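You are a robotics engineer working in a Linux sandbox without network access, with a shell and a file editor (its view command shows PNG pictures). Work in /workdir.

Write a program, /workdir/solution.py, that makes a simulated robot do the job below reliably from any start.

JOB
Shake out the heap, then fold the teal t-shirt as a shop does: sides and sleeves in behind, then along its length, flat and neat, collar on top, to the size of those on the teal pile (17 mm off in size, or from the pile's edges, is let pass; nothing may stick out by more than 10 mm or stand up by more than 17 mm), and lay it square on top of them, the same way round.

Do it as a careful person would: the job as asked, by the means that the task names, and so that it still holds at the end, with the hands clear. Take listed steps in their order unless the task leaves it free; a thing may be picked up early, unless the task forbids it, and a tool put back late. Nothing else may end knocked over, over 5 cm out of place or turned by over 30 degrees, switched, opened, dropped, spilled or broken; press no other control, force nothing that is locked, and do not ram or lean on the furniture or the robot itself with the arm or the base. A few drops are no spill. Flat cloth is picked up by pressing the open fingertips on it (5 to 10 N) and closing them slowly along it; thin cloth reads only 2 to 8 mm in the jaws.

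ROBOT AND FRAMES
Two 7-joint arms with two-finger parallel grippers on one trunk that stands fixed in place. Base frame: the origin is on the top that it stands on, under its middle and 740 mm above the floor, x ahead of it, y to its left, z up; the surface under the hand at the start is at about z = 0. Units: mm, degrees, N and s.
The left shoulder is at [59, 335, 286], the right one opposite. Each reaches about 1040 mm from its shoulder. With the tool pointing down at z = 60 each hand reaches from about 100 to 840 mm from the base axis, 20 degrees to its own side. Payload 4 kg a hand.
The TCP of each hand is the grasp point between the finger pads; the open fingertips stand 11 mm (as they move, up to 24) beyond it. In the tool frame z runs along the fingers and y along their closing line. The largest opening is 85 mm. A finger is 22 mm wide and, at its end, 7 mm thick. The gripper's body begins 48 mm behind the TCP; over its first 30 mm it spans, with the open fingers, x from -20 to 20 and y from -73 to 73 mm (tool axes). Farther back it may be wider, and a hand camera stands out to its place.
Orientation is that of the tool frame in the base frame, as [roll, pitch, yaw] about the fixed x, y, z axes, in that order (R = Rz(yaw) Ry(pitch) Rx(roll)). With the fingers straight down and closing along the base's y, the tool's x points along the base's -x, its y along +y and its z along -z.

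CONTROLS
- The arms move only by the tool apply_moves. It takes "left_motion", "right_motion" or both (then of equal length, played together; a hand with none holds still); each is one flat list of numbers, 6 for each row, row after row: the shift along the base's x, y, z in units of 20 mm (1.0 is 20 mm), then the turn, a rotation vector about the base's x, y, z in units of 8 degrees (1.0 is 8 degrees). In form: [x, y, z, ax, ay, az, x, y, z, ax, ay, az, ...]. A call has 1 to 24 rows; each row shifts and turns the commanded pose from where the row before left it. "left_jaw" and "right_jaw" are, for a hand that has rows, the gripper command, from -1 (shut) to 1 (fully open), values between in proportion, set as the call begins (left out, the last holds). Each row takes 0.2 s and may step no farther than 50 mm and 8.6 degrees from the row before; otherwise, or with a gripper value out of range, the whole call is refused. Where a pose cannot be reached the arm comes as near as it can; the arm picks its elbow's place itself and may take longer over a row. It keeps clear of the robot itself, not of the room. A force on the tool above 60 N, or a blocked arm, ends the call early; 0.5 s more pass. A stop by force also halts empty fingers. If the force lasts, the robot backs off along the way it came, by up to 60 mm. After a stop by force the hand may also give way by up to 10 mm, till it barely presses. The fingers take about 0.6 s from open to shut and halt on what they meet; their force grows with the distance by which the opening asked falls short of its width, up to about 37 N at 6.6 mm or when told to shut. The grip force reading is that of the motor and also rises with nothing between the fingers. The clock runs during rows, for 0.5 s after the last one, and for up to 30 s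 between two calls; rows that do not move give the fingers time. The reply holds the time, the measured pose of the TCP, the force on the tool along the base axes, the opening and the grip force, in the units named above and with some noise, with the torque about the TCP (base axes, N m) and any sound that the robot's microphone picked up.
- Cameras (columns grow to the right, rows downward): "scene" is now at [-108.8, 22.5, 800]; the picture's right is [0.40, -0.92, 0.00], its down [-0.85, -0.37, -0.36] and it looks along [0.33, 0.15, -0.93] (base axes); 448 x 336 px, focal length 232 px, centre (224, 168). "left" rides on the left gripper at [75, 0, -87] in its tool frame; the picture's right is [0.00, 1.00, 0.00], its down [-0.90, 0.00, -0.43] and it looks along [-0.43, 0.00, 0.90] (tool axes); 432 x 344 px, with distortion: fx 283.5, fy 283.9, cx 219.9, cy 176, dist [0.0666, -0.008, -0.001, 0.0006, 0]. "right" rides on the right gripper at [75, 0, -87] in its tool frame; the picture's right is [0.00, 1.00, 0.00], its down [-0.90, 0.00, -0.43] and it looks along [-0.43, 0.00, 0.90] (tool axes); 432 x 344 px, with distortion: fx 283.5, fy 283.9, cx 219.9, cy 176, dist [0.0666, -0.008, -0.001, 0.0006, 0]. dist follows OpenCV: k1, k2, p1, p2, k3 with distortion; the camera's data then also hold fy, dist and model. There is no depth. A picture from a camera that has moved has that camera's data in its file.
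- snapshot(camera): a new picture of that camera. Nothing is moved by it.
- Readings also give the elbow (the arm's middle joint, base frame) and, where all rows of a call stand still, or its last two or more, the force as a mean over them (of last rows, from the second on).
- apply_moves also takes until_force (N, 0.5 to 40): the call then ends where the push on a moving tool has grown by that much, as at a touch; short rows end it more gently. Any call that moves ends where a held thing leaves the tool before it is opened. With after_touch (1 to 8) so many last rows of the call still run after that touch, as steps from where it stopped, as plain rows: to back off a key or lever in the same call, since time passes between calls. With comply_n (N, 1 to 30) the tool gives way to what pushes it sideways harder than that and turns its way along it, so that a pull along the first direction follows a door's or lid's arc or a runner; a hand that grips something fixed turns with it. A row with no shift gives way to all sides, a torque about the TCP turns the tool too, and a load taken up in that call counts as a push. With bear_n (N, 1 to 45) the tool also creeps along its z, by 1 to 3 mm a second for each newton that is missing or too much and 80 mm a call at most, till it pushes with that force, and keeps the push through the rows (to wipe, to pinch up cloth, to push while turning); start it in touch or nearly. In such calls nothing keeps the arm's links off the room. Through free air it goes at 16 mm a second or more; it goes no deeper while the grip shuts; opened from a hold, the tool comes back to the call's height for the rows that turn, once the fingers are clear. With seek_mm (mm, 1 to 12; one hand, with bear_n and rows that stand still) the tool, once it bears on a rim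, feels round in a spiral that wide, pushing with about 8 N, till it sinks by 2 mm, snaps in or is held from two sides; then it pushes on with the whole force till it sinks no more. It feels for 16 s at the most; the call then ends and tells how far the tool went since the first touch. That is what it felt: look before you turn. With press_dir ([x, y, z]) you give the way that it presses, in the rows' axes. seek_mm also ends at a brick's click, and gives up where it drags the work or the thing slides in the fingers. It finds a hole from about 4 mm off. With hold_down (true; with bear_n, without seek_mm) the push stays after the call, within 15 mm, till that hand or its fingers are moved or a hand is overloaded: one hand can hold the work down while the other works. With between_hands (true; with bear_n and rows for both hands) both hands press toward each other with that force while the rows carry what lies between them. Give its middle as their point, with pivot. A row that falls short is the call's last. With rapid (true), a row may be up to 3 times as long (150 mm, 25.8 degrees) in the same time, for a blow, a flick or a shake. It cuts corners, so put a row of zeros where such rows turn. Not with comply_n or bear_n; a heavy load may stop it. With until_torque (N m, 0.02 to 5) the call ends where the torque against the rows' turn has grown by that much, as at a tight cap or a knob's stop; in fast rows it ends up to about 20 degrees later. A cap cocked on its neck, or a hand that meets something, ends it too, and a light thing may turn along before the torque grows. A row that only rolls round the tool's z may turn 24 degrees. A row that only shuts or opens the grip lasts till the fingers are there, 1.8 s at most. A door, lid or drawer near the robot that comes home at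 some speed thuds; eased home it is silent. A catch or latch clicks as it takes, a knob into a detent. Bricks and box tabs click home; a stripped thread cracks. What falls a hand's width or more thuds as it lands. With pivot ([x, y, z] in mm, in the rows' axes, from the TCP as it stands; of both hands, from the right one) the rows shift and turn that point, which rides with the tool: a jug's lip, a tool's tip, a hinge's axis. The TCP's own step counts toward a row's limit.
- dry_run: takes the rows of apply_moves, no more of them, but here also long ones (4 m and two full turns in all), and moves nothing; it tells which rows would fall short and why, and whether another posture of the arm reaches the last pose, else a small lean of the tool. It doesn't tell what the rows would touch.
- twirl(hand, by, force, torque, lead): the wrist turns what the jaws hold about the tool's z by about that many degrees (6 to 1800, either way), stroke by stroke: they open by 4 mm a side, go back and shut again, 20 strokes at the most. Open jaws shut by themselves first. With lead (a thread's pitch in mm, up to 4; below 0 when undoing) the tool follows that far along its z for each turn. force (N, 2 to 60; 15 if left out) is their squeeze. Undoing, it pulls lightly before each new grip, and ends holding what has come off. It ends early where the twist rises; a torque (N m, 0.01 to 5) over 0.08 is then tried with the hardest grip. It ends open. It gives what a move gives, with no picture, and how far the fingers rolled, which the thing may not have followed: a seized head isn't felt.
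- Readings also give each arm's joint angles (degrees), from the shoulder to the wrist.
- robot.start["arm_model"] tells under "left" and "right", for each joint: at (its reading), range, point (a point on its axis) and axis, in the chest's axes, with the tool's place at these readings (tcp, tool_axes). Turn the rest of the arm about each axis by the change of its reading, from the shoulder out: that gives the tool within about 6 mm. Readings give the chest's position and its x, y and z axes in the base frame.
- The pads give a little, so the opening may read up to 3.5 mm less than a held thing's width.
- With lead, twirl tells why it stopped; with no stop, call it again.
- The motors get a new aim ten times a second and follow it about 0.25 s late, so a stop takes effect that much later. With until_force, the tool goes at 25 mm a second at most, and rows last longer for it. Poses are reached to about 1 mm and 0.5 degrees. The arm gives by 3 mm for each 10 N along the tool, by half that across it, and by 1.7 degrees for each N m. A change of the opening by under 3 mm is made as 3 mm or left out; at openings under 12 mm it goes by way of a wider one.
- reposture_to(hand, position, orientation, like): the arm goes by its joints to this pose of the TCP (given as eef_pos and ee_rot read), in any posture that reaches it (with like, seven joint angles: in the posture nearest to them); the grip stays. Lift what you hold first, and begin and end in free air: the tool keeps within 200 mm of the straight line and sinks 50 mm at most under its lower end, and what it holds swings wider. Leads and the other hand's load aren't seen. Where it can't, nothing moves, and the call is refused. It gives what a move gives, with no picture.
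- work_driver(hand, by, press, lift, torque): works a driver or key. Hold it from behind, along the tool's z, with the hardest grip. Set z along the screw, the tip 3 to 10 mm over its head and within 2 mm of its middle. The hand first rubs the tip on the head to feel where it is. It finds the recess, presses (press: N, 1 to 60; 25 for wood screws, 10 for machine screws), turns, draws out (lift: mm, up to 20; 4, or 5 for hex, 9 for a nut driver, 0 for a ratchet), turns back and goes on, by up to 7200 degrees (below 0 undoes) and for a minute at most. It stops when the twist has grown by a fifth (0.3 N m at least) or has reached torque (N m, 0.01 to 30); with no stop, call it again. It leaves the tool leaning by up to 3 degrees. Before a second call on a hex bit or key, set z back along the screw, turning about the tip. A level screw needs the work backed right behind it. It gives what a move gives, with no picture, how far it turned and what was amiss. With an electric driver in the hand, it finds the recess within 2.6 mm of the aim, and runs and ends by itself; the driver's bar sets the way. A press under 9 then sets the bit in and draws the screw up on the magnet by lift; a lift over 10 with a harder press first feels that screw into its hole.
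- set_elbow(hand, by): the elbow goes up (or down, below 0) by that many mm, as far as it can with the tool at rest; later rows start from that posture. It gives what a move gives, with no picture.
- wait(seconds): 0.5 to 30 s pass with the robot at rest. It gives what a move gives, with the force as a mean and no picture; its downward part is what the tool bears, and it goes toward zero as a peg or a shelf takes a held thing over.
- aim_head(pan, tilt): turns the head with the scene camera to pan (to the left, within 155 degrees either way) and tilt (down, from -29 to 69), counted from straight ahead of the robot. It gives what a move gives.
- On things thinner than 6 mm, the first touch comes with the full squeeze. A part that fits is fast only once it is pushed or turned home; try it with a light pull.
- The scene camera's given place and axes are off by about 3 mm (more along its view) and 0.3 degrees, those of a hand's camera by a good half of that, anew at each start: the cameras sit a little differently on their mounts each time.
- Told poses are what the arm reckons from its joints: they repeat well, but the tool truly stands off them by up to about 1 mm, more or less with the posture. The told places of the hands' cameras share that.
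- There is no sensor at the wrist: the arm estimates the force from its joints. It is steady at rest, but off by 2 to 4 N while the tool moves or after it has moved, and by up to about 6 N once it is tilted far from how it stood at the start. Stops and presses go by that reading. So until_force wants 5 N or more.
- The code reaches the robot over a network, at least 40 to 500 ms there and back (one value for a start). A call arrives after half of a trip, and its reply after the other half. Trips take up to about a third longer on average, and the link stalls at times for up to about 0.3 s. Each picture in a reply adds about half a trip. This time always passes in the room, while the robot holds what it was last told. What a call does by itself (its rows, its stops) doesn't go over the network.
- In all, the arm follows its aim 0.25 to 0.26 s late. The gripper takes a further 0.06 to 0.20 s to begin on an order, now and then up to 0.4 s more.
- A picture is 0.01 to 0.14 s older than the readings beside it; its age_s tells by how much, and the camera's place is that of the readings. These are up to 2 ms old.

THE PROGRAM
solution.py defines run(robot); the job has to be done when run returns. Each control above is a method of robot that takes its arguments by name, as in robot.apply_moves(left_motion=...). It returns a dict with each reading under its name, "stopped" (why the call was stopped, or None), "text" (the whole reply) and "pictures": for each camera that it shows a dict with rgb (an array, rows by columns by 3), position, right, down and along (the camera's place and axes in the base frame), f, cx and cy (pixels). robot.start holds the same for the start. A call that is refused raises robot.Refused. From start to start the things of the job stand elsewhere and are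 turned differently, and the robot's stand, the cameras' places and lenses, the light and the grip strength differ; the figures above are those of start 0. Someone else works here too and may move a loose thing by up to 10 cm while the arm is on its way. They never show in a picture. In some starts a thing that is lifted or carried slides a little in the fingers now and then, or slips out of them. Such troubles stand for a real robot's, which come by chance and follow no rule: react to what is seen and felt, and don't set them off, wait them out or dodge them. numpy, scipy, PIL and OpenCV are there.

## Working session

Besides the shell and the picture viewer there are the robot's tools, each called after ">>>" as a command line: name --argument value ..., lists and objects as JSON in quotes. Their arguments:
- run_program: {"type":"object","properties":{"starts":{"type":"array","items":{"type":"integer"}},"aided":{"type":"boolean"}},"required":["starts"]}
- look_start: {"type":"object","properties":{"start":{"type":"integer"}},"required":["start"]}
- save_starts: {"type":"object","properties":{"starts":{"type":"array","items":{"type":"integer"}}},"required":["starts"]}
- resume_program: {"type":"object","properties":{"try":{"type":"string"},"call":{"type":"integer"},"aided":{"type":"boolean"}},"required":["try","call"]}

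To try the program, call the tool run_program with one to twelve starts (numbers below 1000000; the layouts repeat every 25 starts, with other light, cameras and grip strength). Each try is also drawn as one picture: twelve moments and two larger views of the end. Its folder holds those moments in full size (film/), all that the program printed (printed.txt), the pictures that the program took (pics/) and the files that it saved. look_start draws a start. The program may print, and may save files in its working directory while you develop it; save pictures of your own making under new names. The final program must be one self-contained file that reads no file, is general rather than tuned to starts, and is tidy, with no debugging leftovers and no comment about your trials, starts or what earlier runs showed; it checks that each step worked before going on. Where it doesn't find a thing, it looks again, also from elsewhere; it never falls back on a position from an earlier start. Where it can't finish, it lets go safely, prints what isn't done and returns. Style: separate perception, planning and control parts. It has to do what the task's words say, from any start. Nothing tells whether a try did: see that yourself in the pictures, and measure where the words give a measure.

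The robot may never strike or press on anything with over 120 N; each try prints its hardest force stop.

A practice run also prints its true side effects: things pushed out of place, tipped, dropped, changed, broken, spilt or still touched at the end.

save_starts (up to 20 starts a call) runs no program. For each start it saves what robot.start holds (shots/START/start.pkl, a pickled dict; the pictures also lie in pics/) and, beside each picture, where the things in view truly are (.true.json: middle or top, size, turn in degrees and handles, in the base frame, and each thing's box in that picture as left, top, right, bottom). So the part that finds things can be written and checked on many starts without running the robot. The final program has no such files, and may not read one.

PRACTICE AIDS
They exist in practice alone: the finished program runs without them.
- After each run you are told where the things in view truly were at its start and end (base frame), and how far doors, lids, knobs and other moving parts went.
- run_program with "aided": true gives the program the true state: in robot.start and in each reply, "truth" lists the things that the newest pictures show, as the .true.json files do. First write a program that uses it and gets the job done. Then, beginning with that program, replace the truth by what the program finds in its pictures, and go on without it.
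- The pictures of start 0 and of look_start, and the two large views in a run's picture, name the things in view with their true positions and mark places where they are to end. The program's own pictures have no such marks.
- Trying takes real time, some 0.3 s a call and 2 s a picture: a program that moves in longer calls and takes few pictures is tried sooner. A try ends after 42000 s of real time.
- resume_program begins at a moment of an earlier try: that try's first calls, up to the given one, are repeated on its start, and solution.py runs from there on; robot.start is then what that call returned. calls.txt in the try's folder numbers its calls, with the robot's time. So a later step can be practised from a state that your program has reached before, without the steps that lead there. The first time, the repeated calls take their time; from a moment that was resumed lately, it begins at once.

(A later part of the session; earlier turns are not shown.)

```bash
cd /workdir; cat dev/src/e_job.py dev/hook.py dev/e8.py dev/e9.py dev/build.sh
```

```text
class Job:
    def __init__(self, robot):
        self.arms = Arms(robot)
        self.room = None
        self.line = 0.0

    # Looking

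    def look(self, places, height, **options):
        return self.arms.look_from(camera_poses(places, height, self.room, **options))

    def survey(self):
        views = []
        for hand in HANDS:
            self.arms.straighten(hand)
        for left, right in (((380, 250), (380, -280)), ((300, 560), (330, 20))):
            views += self.look({"left": left, "right": right}, 560)
        pile = self.find_pile(views)
        self.room = Room(wall_distance(views) or 640.0, clutter(views), pile)
        self.line = work_line(self.room)
        return views

    def find_pile(self, views):
        more = [(170, 640), (200, 150), (450, 650), (450, -200)]
        while True:
            prints = [(distance(view.place[:2], xy), xy) for view in views for drops in view.print_drops()
                      for xy in view.at_height(drops[1:2], 50.0)]
            if prints:
                return self.measure_pile(min(prints, key=lambda found: found[0])[1])
            if not more:
                raise Setback("the pile is not to be seen")
            place = more.pop(0)
            hand = "left" if place[1] > 200 else "right"
            self.arms.rest(OTHER[hand])
            views = self.look({hand: place}, 520)

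    def measure_pile(self, near, hand="left"):
        views = []
        self.arms.rest(OTHER[hand])
        for aside in ((0, 0), (130, 0), (60, 120), (60, -120)):
            views += self.look({hand: near + aside}, 440, towards=near)
            drops = raised_print(views)
            if drops is not None:
                return pile_in(views[0], drops)
        raise Setback("the pile cannot be measured")

    def find_heap(self, views):
        room = self.room
        teal, _ = teal_footprint([beside_pile(view, room.pile) for view in views])
        middle = MAP_XY[loose_teal(teal, room)].mean(axis=0)
        hand = "right" if middle[0] < 330 or middle[1] < 0 else "left"
        self.arms.rest(OTHER[hand])
        views = []
        for aside in ((100, -70), (110, 90), (-30, 80), (-30, -100)):
            views += self.look({hand: middle + aside}, 440, towards=middle)
        teal, _ = teal_footprint([beside_pile(view, room.pile) for view in views])
        return loose_teal(teal, room)

    def look_at_work(self, x=360.0, z=4.0):
        views = self.look({hand: (x, self.line + SIDE[hand] * 110) for hand in HANDS}, 500,
                          yaws={hand: SIDE[hand] * 90.0 for hand in HANDS})
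        teal, _ = teal_from_above([beside_pile(view, self.room.pile) for view in views], z)
        return loose_teal(teal, self.room), views

    # Taking and letting go

    def pinch(self, poses, opening=PINCH_OPENING, over=90.0):
        """Takes up cloth at these poses, in which the open fingertips would touch what it lies on."""
        arms = self.arms
        arms.travel(reaching({hand: shifted(p, z=over + 110.0) for hand, p in poses.items()}, self.room, opening), opening)
        for hand in poses:
            arms.straighten(hand)
        arms.travel(reaching({hand: shifted(p, z=over) for hand, p in poses.items()}, self.room, opening))
        arms.press(poses)
        arms.set_jaws(poses, 0.0)
        if min(arms.width(hand) for hand in poses) < 0.8:
            raise Setback("a pinch came up empty")

    def carry(self, wanted, **options):
        self.arms.go(ways_through(wanted, self.room), **options)

    def release(self, hands, opening=36.0):
        self.arms.set_jaws(hands, opening, rows=2)
        self.arms.move(ways_through({hand: [shifted(self.arms.aim[hand], z=z) for z in (45.0, 150.0)] for hand in hands},
                                    self.room, opening), step=110.0, rapid=True)

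    # Shaking out

    def level(self, points, half, yaws):
        """Wanted ways for both hands, either side of the work line, through these (x, z)."""
        return {hand: [pose((x, self.line + SIDE[hand] * half), z, yaws[hand]) for x, z in points] for hand in HANDS}

    def hang(self, x, z, widest):
        """Lifts what the hands hold and draws it taut between them."""
        arms = self.arms
        across = arms.aim["left"][:2] - arms.aim["right"][:2]
        yaws = {hand: arms.aim[hand][3] + wrap(90.0 - bearing(across)) for hand in HANDS}
        half = np.linalg.norm(across) / 2 - 3.0
        top = self.level([(x, z)], half, yaws)
        up = {hand: shifted(p, z=90.0) for hand, p in arms.aim.items()}
        self.carry({hand: [up[hand], (up[hand] + top[hand][0]) / 2] + top[hand] for hand in HANDS})
        if widest > 2 * half + 12:
            trouble = arms.move(ways_through(self.level([(x, z)], widest / 2, yaws), self.room), step=20.0, until_force=6.0)
            if trouble and "left the tool" in trouble:
                raise Setback(trouble)
            half = distance(arms.position("left"), arms.position("right")) / 2 - 6.0
        return half, yaws

    def shake(self, x, z, half, yaws):
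        top = ways_through(self.level([(x, z + 50.0)], half, yaws), self.room)
        self.arms.go({hand: [shifted(top[hand][0], z=dz) for dz in (0, -110, -110, 0, 0, -110, -110, -50)]
                      for hand in HANDS}, step=140.0, rapid=True)

    def open_heap(self, shirt):
        self.pinch(farthest_grips(shirt, self.room), over=140.0)
        half, yaws = self.hang(380, 440, 480)
        self.shake(380, 440, half, yaws)
        far = self.room.wall - 118.0
        self.carry(self.level([(far, 400), (far - 10, 330), (far - 140, 220), (far - 270, 100)], half - 15, yaws), step=40)
        self.release(HANDS)

    def spread_by_hem(self, corners):
        across = unit(corners["left"] - corners["right"])
        out = -left_of(across)
        pinches = {hand: Pinch(corners[hand] - 22 * out - 16 * SIDE[hand] * across, out, yaw=SIDE[hand] * TUNE.hem_yaw) for hand in HANDS}
        self.pinch(pinch_poses(pinches, PINCH_OPENING, self.room)[0])
        half, yaws = self.hang(330, 530, 330)
        self.shake(330, 530, half, yaws)
        far = self.room.wall - 92.0
        self.carry(self.level([(200, 520), (135, 480), (140, 430), (250, 330), (400, 180), (far - 30, 50), (far, 29)], half, yaws), step=40)
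        self.release(HANDS)

    # Folding

    def turn_over(self, pinches, ends, heights, lean, opening=PINCH_OPENING):
        poses, strained = pinch_poses(pinches, opening, self.room)
        log('turn', strained, *poses.values())
        self.pinch(poses, opening)
        self.carry({hand: arch(self.arms.aim[hand], ends[hand], heights[hand], lean) for hand in poses}, step=35)
        self.release(poses)

    def fold_side(self, flat, hand):
        side = int(np.sign(left_of(flat.up)[1])) * SIDE[hand]
        outward = side * left_of(flat.up)
        sleeve = flat.edge(side, flat.length - 150, flat.length - 50)
        widest = sleeve[side * sleeve[:, 1] > (side * sleeve[:, 1]).max() - 8].mean(axis=0)
        spots = {hand: widest - [0, side * 20], OTHER[hand]: np.array([35.0, side * (flat.half - 18)])}
        half = self.room.pile.width / 2 + 1
        ends = {h: np.r_[flat.point(s, side * (2 * half + TUNE.side_slack) - t), 36.0] for h, (s, t) in spots.items()}
        self.turn_over({h: Pinch(flat.point(*spot), outward) for h, spot in spots.items()}, ends,
                       {h: 0.8 * (abs(t) - half) for h, (s, t) in spots.items()}, outward * TUNE.side_lean)

    def fold_length(self, flat):
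        fold = flat.length - self.room.pile.length - 2
        first = flat.length - 52 if TUNE.collar_over else 22.0
        last = 2 * fold - first + (TUNE.length_slack if TUNE.collar_over else -TUNE.length_slack)
        spots = {hand: np.sign(left_of(flat.up)[1]) * SIDE[hand] * (flat.half - 26) for hand in HANDS}
        self.turn_over({hand: Pinch(flat.point(first, t), flat.up, yaw=SIDE[hand] * 270.0) for hand, t in spots.items()},
                       {hand: np.r_[flat.point(last, t), 44.0] for hand, t in spots.items()},
                       {hand: 0.8 * abs(first - fold) for hand in HANDS}, (0.0, 0.0), 36.0)

    def lay_on_pile(self, foot, up):
        """`foot` is the middle of the fold, and `up` points from there to the collar."""
        pile, arms = self.room.pile, self.arms
        inset, opening = TUNE.inset, TUNE.grip_opening
        flip = not TUNE.collar_over
        end = pile.point(-pile.length / 2 + inset + (TUNE.flip_shift if flip else 0.0), 0.0)
        turn = wrap(bearing(pile.up) - bearing(-up if flip else up))
        plans = []
        for hand in HANDS:
            for yaw in (90.0, 270.0):
                poses, strained = pinch_poses({hand: Pinch(foot + inset * up, up, 3.0, yaw=SIDE[hand] * yaw)}, opening, self.room)
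                wanted = pose(end, pile.top + 38.0, poses[hand][3] + turn)
                last = reaching({hand: wanted}, self.room, 40.0)[hand]
                plans.append((100 * strained + np.linalg.norm(last[4:]) + abs(last[3] - wanted[3]) * 2 + np.linalg.norm(poses[hand][4:])
                              - 0.02 * roll_room(hand, last), hand, poses[hand], wanted, last))
        cost, hand, grip, wanted, last = min(plans, key=lambda plan: plan[0])
        log('transfer', hand, cost, grip, last)
        arms.rest(OTHER[hand])
        self.pinch({hand: grip}, opening)
        hang = pile.length - inset
        here = arms.aim[hand]
        start = shifted(wanted, pile.up * (hang + 10.0), hang + 25.0)
        self.carry({hand: [shifted(here, 0.3 * hang * up, 0.6 * hang), shifted(here, 0.8 * hang * up, hang + 30.0),
                           shifted(here, 0.8 * hang * up, hang + 100.0), start]}, step=40)
        DEV.tag = '_carry'; arms.view('scene')
        self.carry({hand: [shifted(wanted, pile.up * a * hang, b * hang) for a, b in ((1.0, 0.9), (0.75, 0.65), (0.4, 0.3), (0.1, 0.06), (0, 0))]}, step=25)
        self.release([hand], opening)


# ---- development hooks ----
import os, sys, time, pickle
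def which(): return int(os.getcwd().split('start')[-1].split('_')[0])
class DEV: n=0; shots=0; truth=[]; tee=None; log=None; pile=None; tag=''
def log(*a):
    if DEV.log is None: DEV.log=open('log.txt','a',buffering=1)
    print(*[np.round(x,1).tolist() if isinstance(x,np.ndarray) else x for x in a],file=DEV.log)
_call=Arms.call
def _logged(s,name,**k):
    t=time.time(); rep=_call(s,name,**k); DEV.n+=1; L=s.state
    if rep.get('truth'):
        DEV.truth=rep['truth']
        for q in DEV.truth:
            if q['name']=='teal t-shirt': DEV.tee=q
    if name=='snapshot':
        cam=k['camera']
        pickle.dump({'pic':rep['pictures'][cam],'cam':cam,'truth':rep.get('truth'),'state':{a:v for a,v in L.items() if a not in('pictures','text')}},open(f'snap_{DEV.shots:03d}_{cam}{DEV.tag}.pkl','wb'))
        q=DEV.tee if rep.get('truth') else None
        log(f'   [{DEV.n}] snap{DEV.shots}',cam,DEV.tag,*([] if not q else [np.array(q['own_corners']+[q['neck']]).astype(int).tolist(),'top',q['top_z'],'open',q['lies_open']])); DEV.shots+=1
    elif name=='dry_run':
        if 'short' in rep['text']: log(f'   [{DEV.n}] dry',rep['text'][:170])
    else:
        f=lambda h:f"{np.round(L[h+'_eef_pos']).astype(int).tolist()} F{np.round(L[h+'_force']).astype(int).tolist()} w{L[h+'_grip_width']} q{[int(L[h+'_joint angles'][i]) for i in (0,2,6)]}"
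        extra=[l[:200] for l in rep.get('text','').split('\n') if not l.startswith(('time','left_','right_','chest','head','left joints','right joints','pictures'))]
        log(f"[{DEV.n}] t={L['time']:.1f} r={time.time()-t:.0f} L{f('left')} | R{f('right')}",*(['  !',extra] if extra else []))
    return rep
Arms.call=_logged
def truth_of(T,name): return [t for t in T if t['name']==name]
class TUNE:
    hem_yaw=270.; side_slack=8.; side_lean=0.; collar_over=False; length_slack=14.; inset=25.; grip_opening=40.; flip_shift=0.
def true_pile():
    T=[t for t in DEV.truth if t['name']=='folded teal t-shirt' and t['centre'][2]>45]
    return T[0] if T else None
import traceback
def run(robot):
    try: main(robot)
    except Exception: log(traceback.format_exc()); print('failed',traceback.format_exc()[-100:])
import traceback
def run(robot):
    try: main(robot)
    except Exception: log(traceback.format_exc()); print('failed',traceback.format_exc()[-100:])
def main(robot):
    st=which(); k=[0,1,2,3,4,5,6,7,10,12,13,14].index(st)
    job=Job(robot); arms=job.arms
    TUNE.collar_over=k%2==1; TUNE.side_lean=[0,30][(k//2)%2]
    TUNE.inset,TUNE.grip_opening=[(28,44),(18,60),(35,60)][k//4]
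    log('tune',TUNE.collar_over,TUNE.side_lean,TUNE.inset,TUNE.grip_opening)
    arms.call('aim_head',pan=0,tilt=69)
    views=job.survey(); room=job.room; p=room.pile
    log('pile',p.middle,bearing(p.up),p.width,p.length,p.top,'wall',room.wall,'line',job.line)
    DEV.tag='_heap'
    job.open_heap(job.find_heap(views))
    DEV.tag='_lay1'
    shirt,views=job.look_at_work()
    c=far_corners(shirt); log('hem',c['left'],c['right'],distance(c['left'],c['right']))
    job.spread_by_hem(c)
    def look(tag,z):
        DEV.tag=tag; shirt,views=job.look_at_work(z=z); f=spread_in(shirt,(-1,0)); log('flat',f.hem,bearing(f.up),f.length,f.half); return f
    flat=look('_lay2',3)
    job.fold_side(flat,'left')
    DEV.tag='_side1'; job.look_at_work()
    job.fold_side(flat,'right')
    strip=look('_side2',8)
    job.fold_length(strip)
    DEV.tag='_fold'; shirt,views=job.look_at_work(z=12)
    up=-strip.up if TUNE.collar_over else strip.up
    o=fit_oblong(shirt,MAP_XY[shirt].mean(axis=0),up,20); log('folded',o.middle,bearing(o.up),o.width,o.length)
    job.lay_on_pile(o.point(-o.length/2,0),o.up)
    DEV.tag='_end'; arms.rest('right')
    for aside in ((0,0),(170,-120)): job.look({'left':p.middle+aside},400,towards=p.middle)
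    print('done')
def main(robot):
    st=which(); job=Job(robot); arms=job.arms
    P={0: (261.0, 286.0, 17.0), 1: (231.0, 576.0, -7.0), 2: (278.0, 344.0, -5.0), 3: (267.0, 587.0, 4.0), 4: (293.0, 353.0, -9.0), 5: (255.0, 320.0, 5.0), 6: (135.0, 564.0, 15.0), 7: (237.0, 169.0, -11.0), 8: (249.0, 518.0, -13.0), 9: (241.0, 493.0, -12.0), 10: (294.0, 278.0, -24.0), 11: (286.0, 342.0, -22.0), 12: (291.0, 313.0, -13.0), 13: (125.0, 548.0, 19.0), 14: (229.0, 592.0, 31.0)}
    line={0:-75,1:75,3:100,5:-15,6:80,7:-175,13:75,14:125}[st]
    p=P[st]; job.room=room=Room(648,None,Oblong(np.array(p[:2]),heading(p[2]),180,220,56)); job.line=line
    def via(w,op=0):
        for i in range(len(w['left'])):
            r=arms.move({h:w[h][i] for h in HANDS},step=40)
            if r: log('TROUBLE',i,w['left'][i],w['right'][i])
    yaws={h:SIDE[h]*270. for h in HANDS}
    arms.travel(reaching({h:v[0] for h,v in job.level([(480,250)],140,yaws).items()},room),0)
    for h in HANDS: arms.straighten(h)
    log('hem'); via(ways_through(job.level([(330,530),(250,495),(175,462),(160,425),(250,335),(400,180)],142,yaws),room))
    for tilt in (15,):
        pin={h:Pinch(np.array([365.,line+SIDE[h]*68]),np.array([1.,0]),3.0,z=130.,yaw={'left':270.,'right':-90.}[h],lean=(0,tilt*(h=='right'))) for h in HANDS}
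        G,sn=pinch_poses(pin,56,room); log('grip',sn,*G.values())
        arms.travel(reaching({h:shifted(G[h],z=150) for h in HANDS},room,56),56)
        for h in HANDS: arms.straighten(h)
        arms.travel(G); arms.set_jaws(HANDS,0)
        lay=laying_way(room.pile,228,48,136,40)
        w={h:[shifted(G[h],(-54,0),40),shifted(G[h],(-144,0),90),shifted(G[h],(-144,0),170)] for h in HANDS}
        for h in HANDS: w[h]+=[(w[h][-1]+lay[h][0])/2+[0,0,20,0,0,0]]+lay[h]
        log('lay'); via(ways_through(w,room,20))
        log('release'); r=arms.move({h:shifted(arms.aim[h],z=0.5) for h in HANDS},jaws={h:36 for h in HANDS}); arms.call('wait',seconds=0.5)
        via(ways_through({h:[shifted(arms.aim[h],(12,0),50),shifted(arms.aim[h],(60,0),170)] for h in HANDS},room,36))
    print('done')
#!/bin/bash
cd /workdir; if [ -n "$1" ]; then cat dev/src/*.py dev/hook.py "$@" > solution.py; else cat dev/src/*.py > solution.py; fi; python3 -c "import solution" && date
```

```bash
cd /workdir; cat dev/src/b_see.py
```

```text
# --------------------------------------------------------------------------
# Perception
# --------------------------------------------------------------------------

CELL = 2.0
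MAP_ORIGIN = np.array([-60.0, -720.0])
MAP_SHAPE = (390, 770)
MAP_XY = MAP_ORIGIN + CELL * np.stack(np.indices(MAP_SHAPE), axis=-1)
TEAL_ON_TABLE = 0.22
TEAL_ON_GREEN = 0.34


def disc(radius):
    size = 2 * int(round(radius / CELL)) + 1
    return cv2.getStructuringElement(cv2.MORPH_ELLIPSE, (size, size))


def grown(mask, by):
    operation = cv2.dilate if by > 0 else cv2.erode
    return operation(mask.astype(np.uint8), disc(abs(by))) > 0


def cells(xy):
    index = np.round((np.asarray(xy) - MAP_ORIGIN) / CELL).astype(int)
    return tuple(np.clip(index[..., k], 0, MAP_SHAPE[k] - 1) for k in (0, 1))


def area_of(mask):
    return float(mask.sum()) * CELL ** 2


def polygon_mask(corners):
    mask = np.zeros(MAP_SHAPE, np.uint8)
    cv2.fillPoly(mask, [np.round((np.asarray(corners) - MAP_ORIGIN) / CELL).astype(np.int32)[:, ::-1]], 1)
    return mask > 0


def largest_part(mask):
    labels, count = ndimage.label(mask)
    if count == 0:
        return mask
    return labels == 1 + np.argmax(np.bincount(labels.ravel())[1:])


def tip_length(opening):
    """How far the fingertips stand beyond the TCP."""
    link = 57.0
    return 24.0 - 0.93 * (link - np.sqrt(link ** 2 - (opening / 2.0 - 5.0) ** 2))


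class View:
    """One picture, white-balanced on the table, with the robot masked out."""

    def __init__(self, picture, camera, state):
        self.place = np.array(picture["position"], float)
        self.axes = np.array([picture["right"], picture["down"], picture["along"]], float)
        self.lens = np.array([[picture["f"], 0, picture["cx"] - 0.5],
                              [0, picture.get("fy", picture["f"]), picture["cy"] - 0.5], [0, 0, 1]])
        self.distortion = np.array(picture.get("dist", np.zeros(5)), float)
        self.camera = camera
        raw = np.asarray(picture["rgb"], np.float32)
        self.hidden = self.robot_mask(raw.shape[:2], state)
        self.rgb = raw / self.white(raw)
        red, green, blue = np.moveaxis(cv2.GaussianBlur(self.rgb, (0, 0), 0.7), -1, 0)
        green = green + 0.02
        self.teal = (blue - red) / green
        self.red, self.blue, self.bright = red / green, blue / green, green
        self.cloth = self.with_print(self.teal_pixels())

    def teal_pixels(self):
        """Next to the green mat the colour has to be clearer than next to the grey table."""
        smooth = cv2.blur(self.teal, (5, 5))
        green = (smooth > 0.08) & (smooth < 0.27) & (cv2.blur(self.blue, (5, 5)) < 0.935) & (self.bright > 0.2)
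        green = ndimage.binary_dilation(ndimage.binary_opening(green, np.ones((7, 7))), iterations=6)
        teal = (self.teal > np.where(green, TEAL_ON_GREEN, TEAL_ON_TABLE)) & ~self.hidden
        return teal & ndimage.binary_dilation(ndimage.binary_opening(smooth > TEAL_ON_GREEN), iterations=4)

    def with_print(self, teal):
        """Adds to the teal the patches of print that lie in it or on its edge."""
        printed = (self.bright > 0.2) & ((self.red > 1.3) | (self.blue < 0.6) | (self.red > 1.15) & (self.blue > 0.95))
        patches, count = ndimage.label(ndimage.binary_dilation(printed & ~self.hidden, iterations=3))
        cloth = teal.copy()
        for label, box in enumerate(ndimage.find_objects(patches), 1):
            box = tuple(slice(max(side.start - 3, 0), side.stop + 3) for side in box)
            patch = patches[box] == label
            rim = ndimage.binary_dilation(patch, iterations=2) & ~patch & ~self.hidden[box]
            if rim.any() and teal[box][rim].mean() > 0.45:
                cloth[box] |= ndimage.binary_erosion(patch, iterations=2)
        cloth = cv2.morphologyEx(cloth.astype(np.uint8), cv2.MORPH_CLOSE, np.ones((3, 3), np.uint8))
        return ndimage.binary_fill_holes(cloth)

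    def white(self, raw):
        pixels = cv2.blur(raw, (5, 5))[~self.hidden][::5] + 1.0
        red, blue = pixels[:, 0] / pixels[:, 1], pixels[:, 2] / pixels[:, 1]
        grey = pixels[(abs(red - 1.04) < 0.1) & (abs(blue - 0.95) < 0.11) & (pixels[:, 1] > 60)]
        if len(grey) < 200:
            return np.array([1.04, 1.0, 0.95], np.float32) * 1.5 * np.median(pixels[:, 1])
        blue = grey[:, 2] / grey[:, 1]
        grey = grey[blue > np.percentile(blue, 75) - 0.05]
        return np.median(grey[grey[:, 1] >= np.median(grey[:, 1])], axis=0)

    def project(self, points):
        x, y, depth = np.moveaxis((np.asarray(points, float) - self.place) @ self.axes.T, -1, 0)
        ahead = depth > 5.0
        x, y = x / np.maximum(depth, 5.0), y / np.maximum(depth, 5.0)
        k1, k2, p1, p2, k3 = self.distortion
        r2 = np.minimum(x * x + y * y, 3.0)
        scale = 1 + r2 * (k1 + r2 * (k2 + r2 * k3))
        u = x * scale + 2 * p1 * x * y + p2 * (r2 + 2 * x * x)
        v = y * scale + 2 * p2 * x * y + p1 * (r2 + 2 * y * y)
        pixels = np.stack([u, v], axis=-1) * self.lens.diagonal()[:2] + self.lens[:2, 2]
        return np.where(ahead[..., None], np.clip(pixels, -3000, 3000), -3000.0)

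    def rays(self, pixels):
        flat = cv2.undistortPoints(np.array(pixels, float).reshape(-1, 1, 2), self.lens, self.distortion)[:, 0]
        return np.c_[flat, np.ones(len(flat))] @ self.axes

    def at_height(self, pixels, z):
        rays = self.rays(pixels)
        return self.place[:2] + rays[:, :2] * (z - self.place[2]) / rays[:, 2:]

    def robot_mask(self, shape, state):
        mask = np.zeros(shape, np.uint8)
        links = [([0, 0, 0], [0, 0, 10], 52), ([0, 0, 0], [-10, 0, 330], 46), ([-10, 0, 330], [-100, 0, 650], 28)]
        for hand in HANDS:
            tcp = np.array(state[hand + "_eef_pos"], float)
            turn = Rotation.from_euler("xyz", state[hand + "_ee_rot"], degrees=True)
            wrist, elbow = tcp + turn.apply([0, 0, -WRIST_TO_TCP]), state[hand + "_elbow"]
            links += [(SHOULDER[hand] * [1, 1, 0], SHOULDER[hand], 50), (SHOULDER[hand], elbow, 62)]
            if hand != self.camera:
                links += [(elbow, wrist, 58), (wrist, tcp + turn.apply([0, 0, -50]), 90)]
                continue
            opening = state[hand + "_grip_width"]
            inner, tip = opening / 2.0 - 2.0, tip_length(opening) + 2.0
            outline = [(13, inner, tip), (13, inner + 12, tip), (20, inner + 26, tip - 38),
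                       (13, inner, tip - 42), (21, inner + 36, -48), (21, inner - 8, -48)]
            for side in (-1, 1):
                corners = [(sign * x, side * y, z) for x, y, z in outline for sign in (-1, 1)]
                pixels = self.project(tcp + turn.apply(corners)).astype(np.int32)
                cv2.fillConvexPoly(mask, cv2.convexHull(pixels), 1)
        for start, end, radius in links:
            balls = np.linspace(start, end, 16)
            depths = (balls - self.place) @ self.axes[2]
            for pixel, depth in zip(self.project(balls), depths):
                if depth > radius:
                    cv2.circle(mask, (int(pixel[0]), int(pixel[1])), int(self.lens[0, 0] * radius / depth), 1, -1)
        return mask > 0

    def on_plane(self, z, *layers):
        """Maps layers of the picture onto a level plane; the first result tells what is seen."""
        pixels = self.project(np.dstack([MAP_XY, np.full(MAP_SHAPE, z)])).astype(np.float32)
        maps = [cv2.remap(layer.astype(np.float32), pixels, None, cv2.INTER_LINEAR)
                for layer in (~self.hidden,) + layers]
        return [maps[0] > 0.99] + maps[1:]

    def print_drops(self):
        """The middles of the print's yellow, pink and orange drops: one triple for each print."""
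        on_cloth = self.cloth & (self.bright > 0.3)
        colours = [(self.red > 0.95) & (self.red < 1.35) & (self.blue < 0.55),
                   (self.red > 1.15) & (self.blue > 0.95), (self.red > 1.45) & (self.blue < 0.8)]
        cut_off = ndimage.binary_dilation(self.hidden, iterations=3, border_value=1)
        found = []
        for colour in colours:
            count, labels, stats, middles = cv2.connectedComponentsWithStats((colour & on_cloth).astype(np.uint8))
            found.append([middles[i] for i in range(1, count)
                          if stats[i, cv2.CC_STAT_AREA] >= 25 and not cut_off[labels == i].any()])
        return [np.array(three) for three in itertools.product(*found)
                if distance((three[0] + three[2]) / 2, three[1]) < 0.15 * distance(three[0], three[2]) < 20]


def teal_footprint(views, z=2.0):
    """What is teal on the table in every view that sees it, and what is seen at all."""
    seen_any, teal_all = np.zeros(MAP_SHAPE, bool), np.ones(MAP_SHAPE, bool)
    for view in views:
        seen, teal = view.on_plane(z, view.cloth)
        seen_any |= seen
        teal_all &= (teal > 0.45) | ~seen
    return seen_any & teal_all, seen_any


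def teal_from_above(views, z):
    """What is teal at this height, each place taken from the view that is most nearly over it."""
    best, teal = np.full(MAP_SHAPE, np.inf), np.zeros(MAP_SHAPE, bool)
    for view in views:
        seen, level = view.on_plane(z, view.cloth)
        off = np.linalg.norm(MAP_XY - view.place[:2], axis=-1) / (view.place[2] - z)
        better = seen & (off < best)
        best[better], teal[better] = off[better], level[better] > 0.45
    return teal, np.isfinite(best)


def clutter(views):
    """Where things of a warm colour lie, which the table, the mat and the shirts have not."""
    votes, looks = np.zeros(MAP_SHAPE), np.zeros(MAP_SHAPE)
    for view in views:
        warm = (view.blue < 0.62) & (view.red > 0.95) & ~view.cloth
        seen, share = view.on_plane(15.0, warm)
        votes += seen * share
        looks += seen
    return grown(grown((votes > 0.5 * looks) & (looks > 0), -6), 6)


def wall_distance(views):
    """Where the table ends ahead of the robot."""
    found = []
    for view in views:
        seen, blue = view.on_plane(0.0, view.blue)
        wall = seen & (blue < 0.88) & (blue > 0.62) & (abs(MAP_XY[..., 1]) < 400)
        step = ndimage.correlate1d(np.where(wall, 1.0, -1.0 * (seen & (blue > 0.88))), [-1] * 12 + [1] * 12, axis=0)
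        step[MAP_XY[..., 0] < 520] = 0
        found += list(MAP_XY[step.argmax(axis=0), 0, 0][step.max(axis=0) >= 20])
    return float(np.median(found)) if len(found) > 30 else None


def outline_of(mask):
    """The outline of a part of the map, anticlockwise, with a point every CELL mm."""
    smooth = cv2.GaussianBlur(mask.astype(np.float32), (0, 0), 0.8) > 0.5
    contours, _ = cv2.findContours(smooth.astype(np.uint8), cv2.RETR_EXTERNAL, cv2.CHAIN_APPROX_NONE)
    points = MAP_ORIGIN + CELL * max(contours, key=len)[:, 0, ::-1]
    if cv2.contourArea(points.astype(np.float32), True) < 0:
        points = points[::-1]
    points = ndimage.gaussian_filter1d(np.vstack([points]), 1.0, axis=0, mode="wrap")
    closed = np.vstack([points, points[:1]])
    along = np.r_[0, np.cumsum(np.linalg.norm(np.diff(closed, axis=0), axis=1))]
    even = np.arange(0, along[-1], CELL)
    return np.c_[np.interp(even, along, closed[:, 0]), np.interp(even, along, closed[:, 1])]


@dataclass
class Corner:
    index: int
    xy: np.ndarray
    inward: np.ndarray
    angle: float


def corners_of(outline, arm=24.0, bluntest=130.0):
    n = int(arm / CELL)
    back, ahead = np.roll(outline, n, axis=0) - outline, np.roll(outline, -n, axis=0) - outline
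    angle = np.degrees(np.arctan2(back[:, 1], back[:, 0]) - np.arctan2(ahead[:, 1], ahead[:, 0])) % 360.0
    sharpest = angle == ndimage.minimum_filter1d(angle, 2 * n + 1, mode="wrap")
    return [Corner(i, outline[i], unit(unit(back[i]) + unit(ahead[i])), angle[i])
            for i in np.flatnonzero(sharpest & (angle < bluntest))]


@dataclass
class Oblong:
    """A folded shirt: `up` points to its collar."""
    middle: np.ndarray
    up: np.ndarray
    width: float
    length: float
    top: float

    def point(self, along, across):
        return self.middle + along * self.up + across * left_of(self.up)

    def mask(self, margin=0.0):
        a, b = self.length / 2 + margin, self.width / 2 + margin
        return polygon_mask([self.point(a, b), self.point(-a, b), self.point(-a, -b), self.point(a, -b)])


def crossing(views, pixels):
    """The point nearest to the rays through these pixels."""
    matrix, vector = np.zeros((3, 3)), np.zeros(3)
    for view, pixel in zip(views, pixels):
        ray = unit(view.rays([pixel])[0])
        across = np.eye(3) - np.outer(ray, ray)
        matrix += across
        vector += across @ view.place
    return np.linalg.solve(matrix, vector)


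def raised_print(views):
    """The drops of the print that lies highest, from pairs of views; None if there is none."""
    sights = [(view, drops) for view in views for drops in view.print_drops()]
    found = []
    for (a, in_a), (b, in_b) in itertools.combinations(sights, 2):
        if distance(a.place[:2], b.place[:2]) > 80:
            points = np.array([crossing((a, b), pair) for pair in zip(in_a, in_b)])
            if max(abs(a.project(points) - in_a).max(), abs(b.project(points) - in_b).max()) < 5:
                found.append(points)
    if not found:
        return None
    highest = max(points[:, 2].mean() for points in found)
    return np.mean([points for points in found if points[:, 2].mean() > highest - 20], axis=0)


def reach_in(mask, start, direction):
    """How far the mask goes on from the start in this direction."""
    steps = np.arange(0.0, 520.0)
    return steps[np.argmin(np.r_[mask[cells(start + steps[:-1, None] * direction)], False])]


def fit_oblong(mask, inside, up, top):
    """Fits the oblong with straight sides and a straight foot that holds the point `inside`."""
    for _ in range(3):
        left = left_of(up)
        foot = np.median([reach_in(mask, inside + s * left, -up) for s in np.arange(-60.0, 61.0, 6.0)])
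        head = np.percentile([reach_in(mask, inside + s * left, up) for s in np.arange(-70.0, 71.0, 4.0)], 90)
        stations = np.arange(20.0 - foot, max(head - 40.0, 100.0 - foot), 5.0)
        sides = [np.array([reach_in(mask, inside + s * up, sign * left) for s in stations]) for sign in (1, -1)]
        slopes = [sign * np.median((side[12:] - side[:-12]) / 60.0) for sign, side in zip((1, -1), sides)]
        on_left, on_right = np.median(sides[0]), np.median(sides[1])
        inside = inside + up * (head - foot) / 2 + left * (on_left - on_right) / 2
        up = unit(up + np.mean(slopes) * left)
    return Oblong(inside, up, on_left + on_right, head + foot, top)


def pile_in(view, drops):
    """The top shirt of the pile, from a view straight down on it and its print's drops.

    The print lies on the shirt's middle line, so teal that has no mirror image
    across that line belongs to something else.
    """
    top, middle = float(drops[:, 2].mean()), drops[1, :2]
    across = unit(drops[0, :2] - drops[2, :2])
    mask, _ = teal_from_above([view], top - 4.0)
    mirrored = MAP_XY - 2 * ((MAP_XY - middle) @ across)[..., None] * across
    return fit_oblong(mask & grown(mask[cells(mirrored)], 8), middle, -left_of(across), top)


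@dataclass
class Room:
    wall: float
    clutter: np.ndarray
    pile: Oblong


def loose_teal(teal, room):
    """The shirt: the largest teal part that is not the pile."""
    return largest_part(grown(grown(teal & ~room.pile.mask(20.0), -5), 5) & teal)


def beside_pile(view, pile):
    """Takes the pile, with all that it hides, out of what the view sees."""
    box = [np.r_[pile.point(a * (pile.length / 2 + 12), b * (pile.width / 2 + 14)), z]
           for a in (-1, 1) for b in (-1, 1) for z in (0.0, pile.top)]
    covered = np.zeros(view.hidden.shape, np.uint8)
    cv2.fillConvexPoly(covered, cv2.convexHull(view.project(box).astype(np.int32)), 1)
    view.hidden = view.hidden | (covered > 0)
    return view


@dataclass
class Spread:
    """A shirt that lies flat: s counts from the hem to the collar, t to the left of its middle line."""
    hem: np.ndarray
    up: np.ndarray
    length: float
    half: float
    outline: np.ndarray

    def point(self, s, t):
        return self.hem + s * self.up + t * left_of(self.up)

    def local(self, xy):
        return (xy - self.hem) @ np.c_[self.up, left_of(self.up)]

    def edge(self, side, first, last):
        """The points (s, t) of the outline's left (1) or right (-1) side, every 5 mm."""
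        points = self.local(self.outline)
        stations = np.arange(first, last, 5.0)
        near = abs(points[:, 0] - stations[:, None]) < 2.5
        return np.c_[stations, side * np.where(near, side * points[:, 1], -np.inf).max(axis=1)]


def spread_in(shirt, up):
    """Fits the middle line to the straight sides next to the hem; `up` is the rough way to the collar."""
    outline = outline_of(shirt)
    flat = Spread(outline.mean(axis=0), np.asarray(up, float), 0.0, 0.0, outline)
    for _ in range(3):
        s, t = flat.local(outline).T
        hem = np.median(s[(abs(t) < 60) & (s < s.min() + 60)])
        left, right = flat.edge(1, hem + 40, hem + 220), flat.edge(-1, hem + 40, hem + 220)
        if not np.isfinite([left, right]).all():
            raise Setback("the shirt does not lie spread")
        middle = (left[:, 1] + right[:, 1]) / 2
        slope = np.median(middle[18:] - middle[:-18]) / 90.0
        origin = flat.point(hem, np.median(middle - slope * (left[:, 0] - hem)))
        flat = Spread(origin, unit(flat.up + slope * left_of(flat.up)), s.max() - hem,
                      float(np.median(left[:, 1] - right[:, 1])) / 2, outline)
    return flat
```

```bash
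cd /workdir; for s in 0 7 13; do echo == $s; cut -c1-200 runs/012_start$s/log.txt | tail -22; done
```

```text
== 0
[9] t=24.7 r=4 L[401, 67, 180] F[-2, -1, 0] w0.0 q[35, -2, -128] | R[400, -217, 180] F[-1, -1, 0] w0.0 q[14, -4, -110]
grip 0.0 [365.0, -9.2, 150.0, 270.0, -0.0, -3.0] [365.0, -140.0, 152.1, -90.0, -0.0, 21.0]
[10] t=28.8 r=7 L[366, -9, 300] F[0, 0, 0] w56.8 q[43, -4, -137] | R[365, -139, 303] F[-1, 0, 0] w56.8 q[-46, -105, 24]
[11] t=34.3 r=11 L[366, -9, 300] F[0, 0, 0] w56.8 q[43, -4, -137] | R[365, -140, 302] F[-1, 2, 0] w56.8 q[7, -6, 84]
[12] t=35.6 r=2 L[366, -9, 149] F[-1, -1, 2] w56.8 q[43, -3, -137] | R[365, -140, 152] F[-1, 1, 1] w56.8 q[16, 3, 105]
[13] t=37.6 r=4 L[365, -9, 150] F[0, 0, 0] w0.0 q[43, -3, -137] | R[366, -140, 153] F[-1, 1, 1] w0.0 q[16, 3, 104]
lay
[14] t=39.8 r=4 L[310, -8, 190] F[-1, 0, -1] w0.0 q[48, -4, -142] | R[311, -139, 192] F[0, 0, 1] w0.0 q[19, 2, 95]
[15] t=41.8 r=4 L[221, -8, 240] F[0, -1, -1] w0.0 q[57, -6, -154] | R[222, -140, 243] F[0, 0, -1] w0.0 q[22, -2, 79]
[16] t=42.9 r=2 L[222, -8, 320] F[-1, 0, 0] w0.0 q[57, -6, -154] | R[222, -140, 322] F[-1, 2, 0] w0.0 q[22, -2, 72]
[17] t=45.5 r=6 L[305, 193, 324] F[-3, 0, 1] w0.0 q[37, 9, -126] | R[326, 64, 325] F[-1, 1, 0] w0.0 q[33, -16, 54]
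[18] t=48.3 r=6 L[388, 396, 289] F[-2, -1, 2] w0.0 q[13, 33, -83] | R[429, 265, 290] F[-1, 0, 1] w0.0 q[49, -13, 49]
[19] t=50.1 r=3 L[388, 396, 219] F[-1, 0, 0] w0.0 q[12, 39, -71] | R[429, 266, 220] F[0, 0, 1] w0.0 q[50, -13, 50]
[20] t=52.0 r=4 L[312, 373, 220] F[-1, 0, 0] w0.0 q[16, 37, -80] | R[352, 242, 220] F[-2, 0, 0] w0.0 q[53, -12, 45]
[21] t=53.0 r=2 L[266, 359, 179] F[-1, 0, 1] w0.0 q[16, 37, -79] | R[307, 228, 180] F[2, 0, 0] w0.0 q[55, -12, 42]
[22] t=54.2 r=2 L[222, 345, 139] F[-1, -1, 1] w0.0 q[3, 38, -53] | R[263, 215, 139] F[1, -1, 0] w0.0 q[60, -10, 37]
[23] t=55.5 r=2 L[178, 332, 99] F[0, -1, 3] w0.0 q[7, 34, -60] | R[219, 201, 100] F[1, 1, 0] w0.0 q[72, -4, 24]
release
[24] t=56.8 r=2 L[178, 332, 99] F[0, -1, 3] w36.0 q[7, 34, -60] | R[218, 201, 100] F[0, 1, 0] w36.0 q[73, -4, 24]
[25] t=57.9 r=2 L[178, 332, 99] F[0, -1, 3] w36.0 q[7, 34, -60] | R[218, 201, 100] F[0, 1, 0] w36.0 q[73, -4, 24]
[26] t=59.2 r=3 L[190, 333, 150] F[-1, 0, 1] w36.0 q[13, 37, -70] | R[231, 201, 150] F[1, 1, 0] w36.0 q[71, -5, 26]
[27] t=60.7 r=2 L[238, 332, 270] F[0, -2, 0] w36.0 q[18, 37, -85] | R[279, 201, 270] F[1, 0, 0] w36.0 q[66, -5, 34]
== 7
[9] t=20.6 r=3 L[400, -33, 180] F[0, -1, 0] w0.0 q[47, 0, -136] | R[399, -317, 180] F[-2, 0, 0] w0.0 q[0, -1, -92]
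grip 0.0 [365.0, -109.2, 150.0, 270.0, -0.0, -3.0] [365.0, -240.0, 152.1, -90.0, -0.0, 21.0]
[10] t=23.8 r=7 L[364, -109, 301] F[-1, 0, 0] w56.8 q[54, 0, -143] | R[365, -240, 303] F[-2, -2, -4] w56.0 q[-65, -108, 42]
[11] t=29.3 r=9 L[364, -109, 300] F[-1, 0, 0] w56.8 q[54, 0, -143] | R[365, -240, 302] F[0, 0, -2] w56.0 q[-12, -8, 101]
[12] t=30.6 r=3 L[364, -109, 150] F[-1, 0, 0] w56.8 q[54, 0, -142] | R[364, -241, 152] F[-2, 0, -2] w56.0 q[-4, 0, 118]
[13] t=32.5 r=3 L[364, -108, 151] F[0, 0, 0] w0.0 q[54, 0, -142] | R[364, -240, 152] F[-2, 0, -2] w0.0 q[-4, 0, 118]
lay
[14] t=34.9 r=4 L[310, -109, 190] F[-1, -2, 0] w0.0 q[59, 0, -148] | R[310, -241, 192] F[-1, 0, -1] w0.0 q[-4, 0, 114]
[15] t=36.2 r=2 L[220, -108, 240] F[-1, 0, 0] w0.0 q[68, 0, -155] | R[220, -240, 242] F[0, 0, -3] w0.0 q[-5, 1, 108]
[16] t=37.2 r=2 L[220, -109, 320] F[0, 0, 0] w0.0 q[68, 0, -156] | R[220, -240, 322] F[0, 0, -2] w0.0 q[-5, 1, 100]
[17] t=39.8 r=4 L[310, 49, 325] F[0, 0, 0] w0.0 q[51, 4, -130] | R[298, -84, 326] F[-1, 0, -3] w0.0 q[3, -24, 64]
[18] t=42.2 r=3 L[400, 206, 290] F[-1, -1, 0] w0.0 q[29, 16, -88] | R[375, 71, 291] F[-1, 1, -3] w0.0 q[27, -28, 24]
[19] t=43.9 r=3 L[401, 207, 220] F[0, 0, 0] w0.0 q[27, 15, -85] | R[375, 73, 220] F[-2, 1, 0] w0.0 q[28, -27, 23]
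[20] t=44.9 r=2 L[322, 222, 219] F[0, -1, 0] w0.0 q[30, 14, -89] | R[296, 88, 220] F[-2, 0, -2] w0.0 q[36, -27, 13]
[21] t=45.8 r=2 L[275, 231, 179] F[0, -1, 1] w0.0 q[30, 13, -89] | R[249, 97, 179] F[-2, 1, -2] w0.0 q[44, -25, 4]
[22] t=46.8 r=2 L[230, 239, 140] F[0, -1, 0] w0.0 q[16, 10, -67] | R[204, 106, 139] F[-2, 2, 0] w0.0 q[53, -22, -3]
[23] t=48.1 r=2 L[184, 249, 100] F[0, 0, 0] w0.0 q[15, 10, -64] | R[159, 115, 100] F[-1, 2, -1] w0.0 q[63, -19, -12]
release
[24] t=49.3 r=2 L[185, 249, 101] F[-1, -1, 0] w36.0 q[15, 10, -65] | R[159, 116, 101] F[-1, 1, 0] w36.0 q[62, -19, -12]
[25] t=50.4 r=1 L[185, 249, 101] F[-1, -1, -1] w36.0 q[15, 10, -65] | R[159, 115, 101] F[-1, 1, 0] w36.0 q[62, -19, -12]
[26] t=51.5 r=2 L[196, 248, 150] F[0, -1, 0] w36.0 q[17, 12, -71] | R[171, 114, 151] F[-1, 2, -1] w36.0 q[59, -22, -8]
[27] t=52.9 r=2 L[244, 248, 270] F[-1, -1, 0] w36.0 q[17, 12, -80] | R[219, 114, 271] F[0, 1, -2] w36.0 q[51, -24, 1]
== 13
[9] t=22.2 r=5 L[400, 217, 180] F[0, 0, 1] w0.0 q[14, -4, -109] | R[399, -66, 180] F[2, -3, 2] w0.0 q[36, -2, -128]
grip 0.0 [365.0, 140.8, 150.0, 270.0, -0.0, -3.0] [365.0, 10.0, 152.1, -90.0, -0.0, 21.0]
[10] t=26.2 r=8 L[365, 140, 299] F[0, 1, -1] w56.2 q[21, -8, -119] | R[365, 10, 302] F[2, -2, 2] w56.2 q[-14, -88, 13]
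[11] t=30.9 r=8 L[365, 140, 299] F[0, 1, -1] w56.2 q[21, -8, -119] | R[365, 10, 302] F[2, -3, 1] w56.2 q[36, -1, 61]
[12] t=32.1 r=2 L[365, 140, 150] F[0, -1, 1] w56.2 q[23, -8, -120] | R[365, 10, 152] F[2, -3, 1] w56.2 q[35, 0, 78]
[13] t=34.1 r=5 L[366, 140, 149] F[0, 0, 0] w0.0 q[23, -8, -120] | R[365, 10, 153] F[4, -1, 1] w0.0 q[36, 0, 78]
lay
[14] t=36.3 r=4 L[311, 140, 190] F[0, 0, 1] w0.0 q[26, -9, -124] | R[311, 9, 192] F[4, -1, 0] w0.0 q[41, 0, 68]
[15] t=37.6 r=3 L[221, 141, 240] F[0, -1, 1] w0.0 q[31, -14, -133] | R[221, 10, 242] F[3, 0, 1] w0.0 q[51, -3, 48]
[16] t=38.6 r=2 L[221, 141, 320] F[0, 0, -2] w0.0 q[30, -13, -132] | R[221, 10, 322] F[2, -2, 0] w0.0 q[50, -3, 42]
[17] t=41.3 r=4 L[236, 401, 324] F[-1, 0, 1] w0.0 q[18, 27, -92] | R[257, 271, 327] F[2, -2, 0] w0.0 q[65, -5, 31]
[18] t=43.7 r=4 L[249, 662, 289] F[2, -1, 0] w0.0 q[-9, 68, -27] | R[293, 533, 289] F[2, -1, 3] w0.0 q[70, -6, 38]
[19] t=45.1 r=3 L[250, 662, 219] F[1, 0, 1] w0.0 q[-19, 55, -26] | R[294, 533, 221] F[2, -1, 0] w0.0 q[75, 0, 33]
[20] t=46.8 r=3 L[174, 637, 219] F[0, 0, 1] w0.0 q[-20, 59, -22] | R[217, 507, 219] F[2, -1, 3] w0.0 q[75, -6, 33]
[21] t=47.7 r=2 L[129, 621, 178] F[1, 0, 2] w0.0 q[-27, 59, -12] | R[172, 492, 179] F[4, -1, 2] w0.0 q[75, -8, 33]
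[22] t=48.7 r=2 L[85, 606, 139] F[0, 0, 1] w0.0 q[-39, 56, 2] | R[128, 477, 140] F[4, -2, 2] w0.0 q[76, -11, 32]
[23] t=49.8 r=2 L[42, 591, 100] F[1, 0, 2] w0.0 q[-55, 49, 20] | R[85, 462, 99] F[2, -2, 1] w0.0 q[76, -11, 34]
release
[24] t=51.7 r=3 L[42, 591, 100] F[2, 0, 2] w35.9 q[-55, 49, 20] | R[85, 462, 100] F[3, -2, 2] w35.9 q[76, -11, 34]
[25] t=52.7 r=1 L[42, 591, 100] F[1, 0, 2] w35.9 q[-55, 49, 20] | R[85, 462, 100] F[3, -2, 1] w35.9 q[76, -11, 34]
[26] t=54.5 r=2 L[53, 591, 150] F[1, 0, 0] w35.9 q[-41, 59, 3] | R[97, 462, 150] F[1, -3, 1] w35.9 q[76, -11, 32]
[27] t=56.1 r=2 L[101, 591, 270] F[0, 0, 0] w35.9 q[-23, 53, -35] | R[145, 462, 271] F[2, -2, 3] w35.9 q[70, -14, 35]
```

```bash
cd /workdir; for s in 0 1 2 3 4 5 6 7 10 12 13 14; do echo == $s; awk '/_heap/{f=1} /_lay1/{f=0} f' runs/010_start$s/log.txt | grep -v snap | tail -9 | head -6 | cut -c1-190 | sed -e 's/ q\[[^]]*\]//g' | grep -E "w[0-9]\.[0-9]" | head -4; done
```

```text
== 0
[40] t=72.9 r=97 L[72, 128, 28] F[0, -1, 8] w3.2 | R[244, 15, 28] F[0, 1, 8] w2.7
[41] t=76.7 r=124 L[378, 24, 440] F[-1, 0, 0] w2.7 | R[379, -174, 441] F[0, 1, 0] w2.4
[42] t=83.0 r=171 L[379, 164, 440] F[-1, -3, 1] w2.7 | R[379, -314, 440] F[0, 2, 0] w2.4
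[43] t=86.1 r=143 L[379, 157, 440] F[-1, 0, 1] w2.7 | R[380, -308, 441] F[0, 1, -1] w2.4
== 1
== 2
[38] t=79.0 r=249 L[167, 104, 29] F[1, 0, 12] w2.5 | R[295, -50, 27] F[0, 0, 5] w5.2
[39] t=82.3 r=106 L[380, 98, 441] F[0, 1, -1] w2.0 | R[380, -98, 442] F[0, -1, -1] w4.8
[40] t=88.3 r=241 L[379, 221, 441] F[0, -4, 1] w2.0 | R[380, -221, 441] F[0, 5, 0] w4.8   ! ["stopped in row 8 (right hand): the force on the tool changed by as 
[41] t=91.2 r=65 L[381, 216, 440] F[0, -2, -1] w2.0 | R[380, -216, 440] F[1, 1, -2] w4.8
== 3
== 4
[38] t=69.4 r=295 L[72, 206, 30] F[0, 1, 12] w7.1 | R[218, 90, 28] F[0, 0, 7] w4.8
[39] t=73.3 r=183 L[381, 90, 441] F[-1, 1, 0] w3.6 | R[381, -90, 440] F[-1, 0, -1] w4.1
[40] t=79.2 r=195 L[380, 211, 441] F[-1, -3, 0] w3.6 | R[380, -210, 440] F[1, 4, 0] w2.4   ! ["stopped in row 7 (right hand): the force on the tool changed by as
[41] t=82.0 r=63 L[380, 206, 440] F[-1, -3, -1] w3.6 | R[381, -206, 440] F[0, 2, -1] w2.4
== 5
[41] t=84.4 r=285 L[171, 150, 30] F[2, 0, 10] w1.9 | R[254, -35, 28] F[-1, 2, 8] w4.8
[42] t=87.7 r=159 L[380, 85, 440] F[2, 1, -1] w1.9 | R[380, -114, 440] F[-2, 2, -4] w3.8
[43] t=94.3 r=185 L[379, 224, 440] F[1, -1, 0] w1.9 | R[380, -254, 440] F[-3, 3, -1] w4.5
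[44] t=97.4 r=59 L[380, 218, 440] F[1, 1, 0] w1.9 | R[380, -247, 440] F[-2, 2, -2] w4.5
== 6
[36] t=59.5 r=320 L[179, 282, 30] F[0, 2, 15] w4.5 | R[316, 148, 27] F[0, 0, 8] w4.5
[37] t=63.3 r=153 L[381, 174, 439] F[1, 1, -4] w3.5 | R[380, -13, 440] F[0, 0, 0] w3.5
[38] t=69.1 r=130 L[380, 291, 439] F[1, -3, -1] w3.5 | R[379, -130, 440] F[0, 2, 0] w3.8   ! ["stopped in row 7 (left hand): the force on the tool changed by as
[39] t=72.0 r=62 L[380, 286, 441] F[1, -1, -2] w3.5 | R[380, -125, 440] F[0, 2, -1] w3.8
== 7
[39] t=74.9 r=262 L[135, 32, 28] F[2, -2, 10] w1.5 | R[304, -74, 28] F[-2, 2, 8] w4.8
[40] t=78.0 r=164 L[380, -82, 441] F[-1, -1, 0] w1.5 | R[380, -279, 440] F[0, 2, -2] w4.1
[41] t=84.0 r=109 L[379, 42, 440] F[-1, -5, 0] w1.5 | R[381, -403, 441] F[-2, 7, -3] w3.2   ! ["stopped in row 8 (right hand): the force on the tool changed by a
[42] t=87.1 r=59 L[380, 38, 441] F[-1, -3, 0] w1.5 | R[380, -397, 439] F[-2, 5, 0] w3.2
== 10
[41] t=76.7 r=419 L[151, 111, 30] F[4, 0, 11] w1.5 | R[292, -33, 28] F[1, 0, 10] w4.1
[42] t=79.8 r=112 L[380, 33, 439] F[-1, 2, 1] w1.5 | R[380, -165, 441] F[-2, 1, 0] w3.6
[43] t=85.4 r=204 L[381, 148, 440] F[1, -1, -1] w1.5 | R[380, -280, 440] F[-1, 2, 1] w3.6   ! ["stopped in row 8 (left hand): the force on the tool changed by as 
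[44] t=88.3 r=64 L[380, 144, 439] F[1, 0, -1] w1.5 | R[381, -273, 440] F[1, 1, 0] w3.6
== 12
[39] t=73.8 r=253 L[99, 167, 28] F[2, 1, 7] w3.5 | R[194, -13, 28] F[0, 1, 7] w3.5
[40] t=76.9 r=170 L[380, 80, 441] F[-1, 2, 1] w3.5 | R[380, -119, 440] F[1, 1, -1] w2.4
[41] t=83.1 r=133 L[380, 220, 440] F[0, 0, -1] w3.5 | R[380, -259, 440] F[0, 2, 0] w2.4
[42] t=86.1 r=57 L[380, 214, 440] F[-1, 0, 0] w3.5 | R[380, -252, 441] F[0, 0, -1] w2.4
== 13
[40] t=61.7 r=241 L[212, 373, 31] F[2, -2, 12] w3.5 | R[261, 179, 27] F[3, -2, 10] w2.3
[41] t=64.9 r=168 L[380, 173, 441] F[0, 2, -2] w2.0 | R[380, -25, 440] F[3, -2, 2] w2.3
[42] t=70.6 r=125 L[379, 290, 440] F[0, -2, 1] w2.0 | R[380, -141, 439] F[3, 0, 2] w2.3   ! ["stopped in row 8 (left hand): the force on the tool changed by as m
[43] t=73.4 r=57 L[380, 285, 440] F[0, -1, 0] w2.0 | R[379, -135, 440] F[4, 0, 3] w2.3
== 14
[34] t=50.9 r=222 L[228, 338, 30] F[2, 0, 13] w4.5 | R[262, 140, 27] F[-1, 0, 8] w5.2
[35] t=54.6 r=117 L[379, 224, 440] F[0, 2, 0] w3.8 | R[380, 27, 440] F[-1, 0, 0] w4.9
[36] t=60.4 r=233 L[379, 342, 440] F[-1, -3, -1] w1.8 | R[379, -90, 440] F[-1, 4, 1] w5.2   ! ["stopped in row 8 (left hand): the force on the tool changed by as
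[37] t=63.3 r=90 L[380, 335, 440] F[1, -1, -1] w1.8 | R[381, -86, 440] F[-1, 2, 0] w4.9
```

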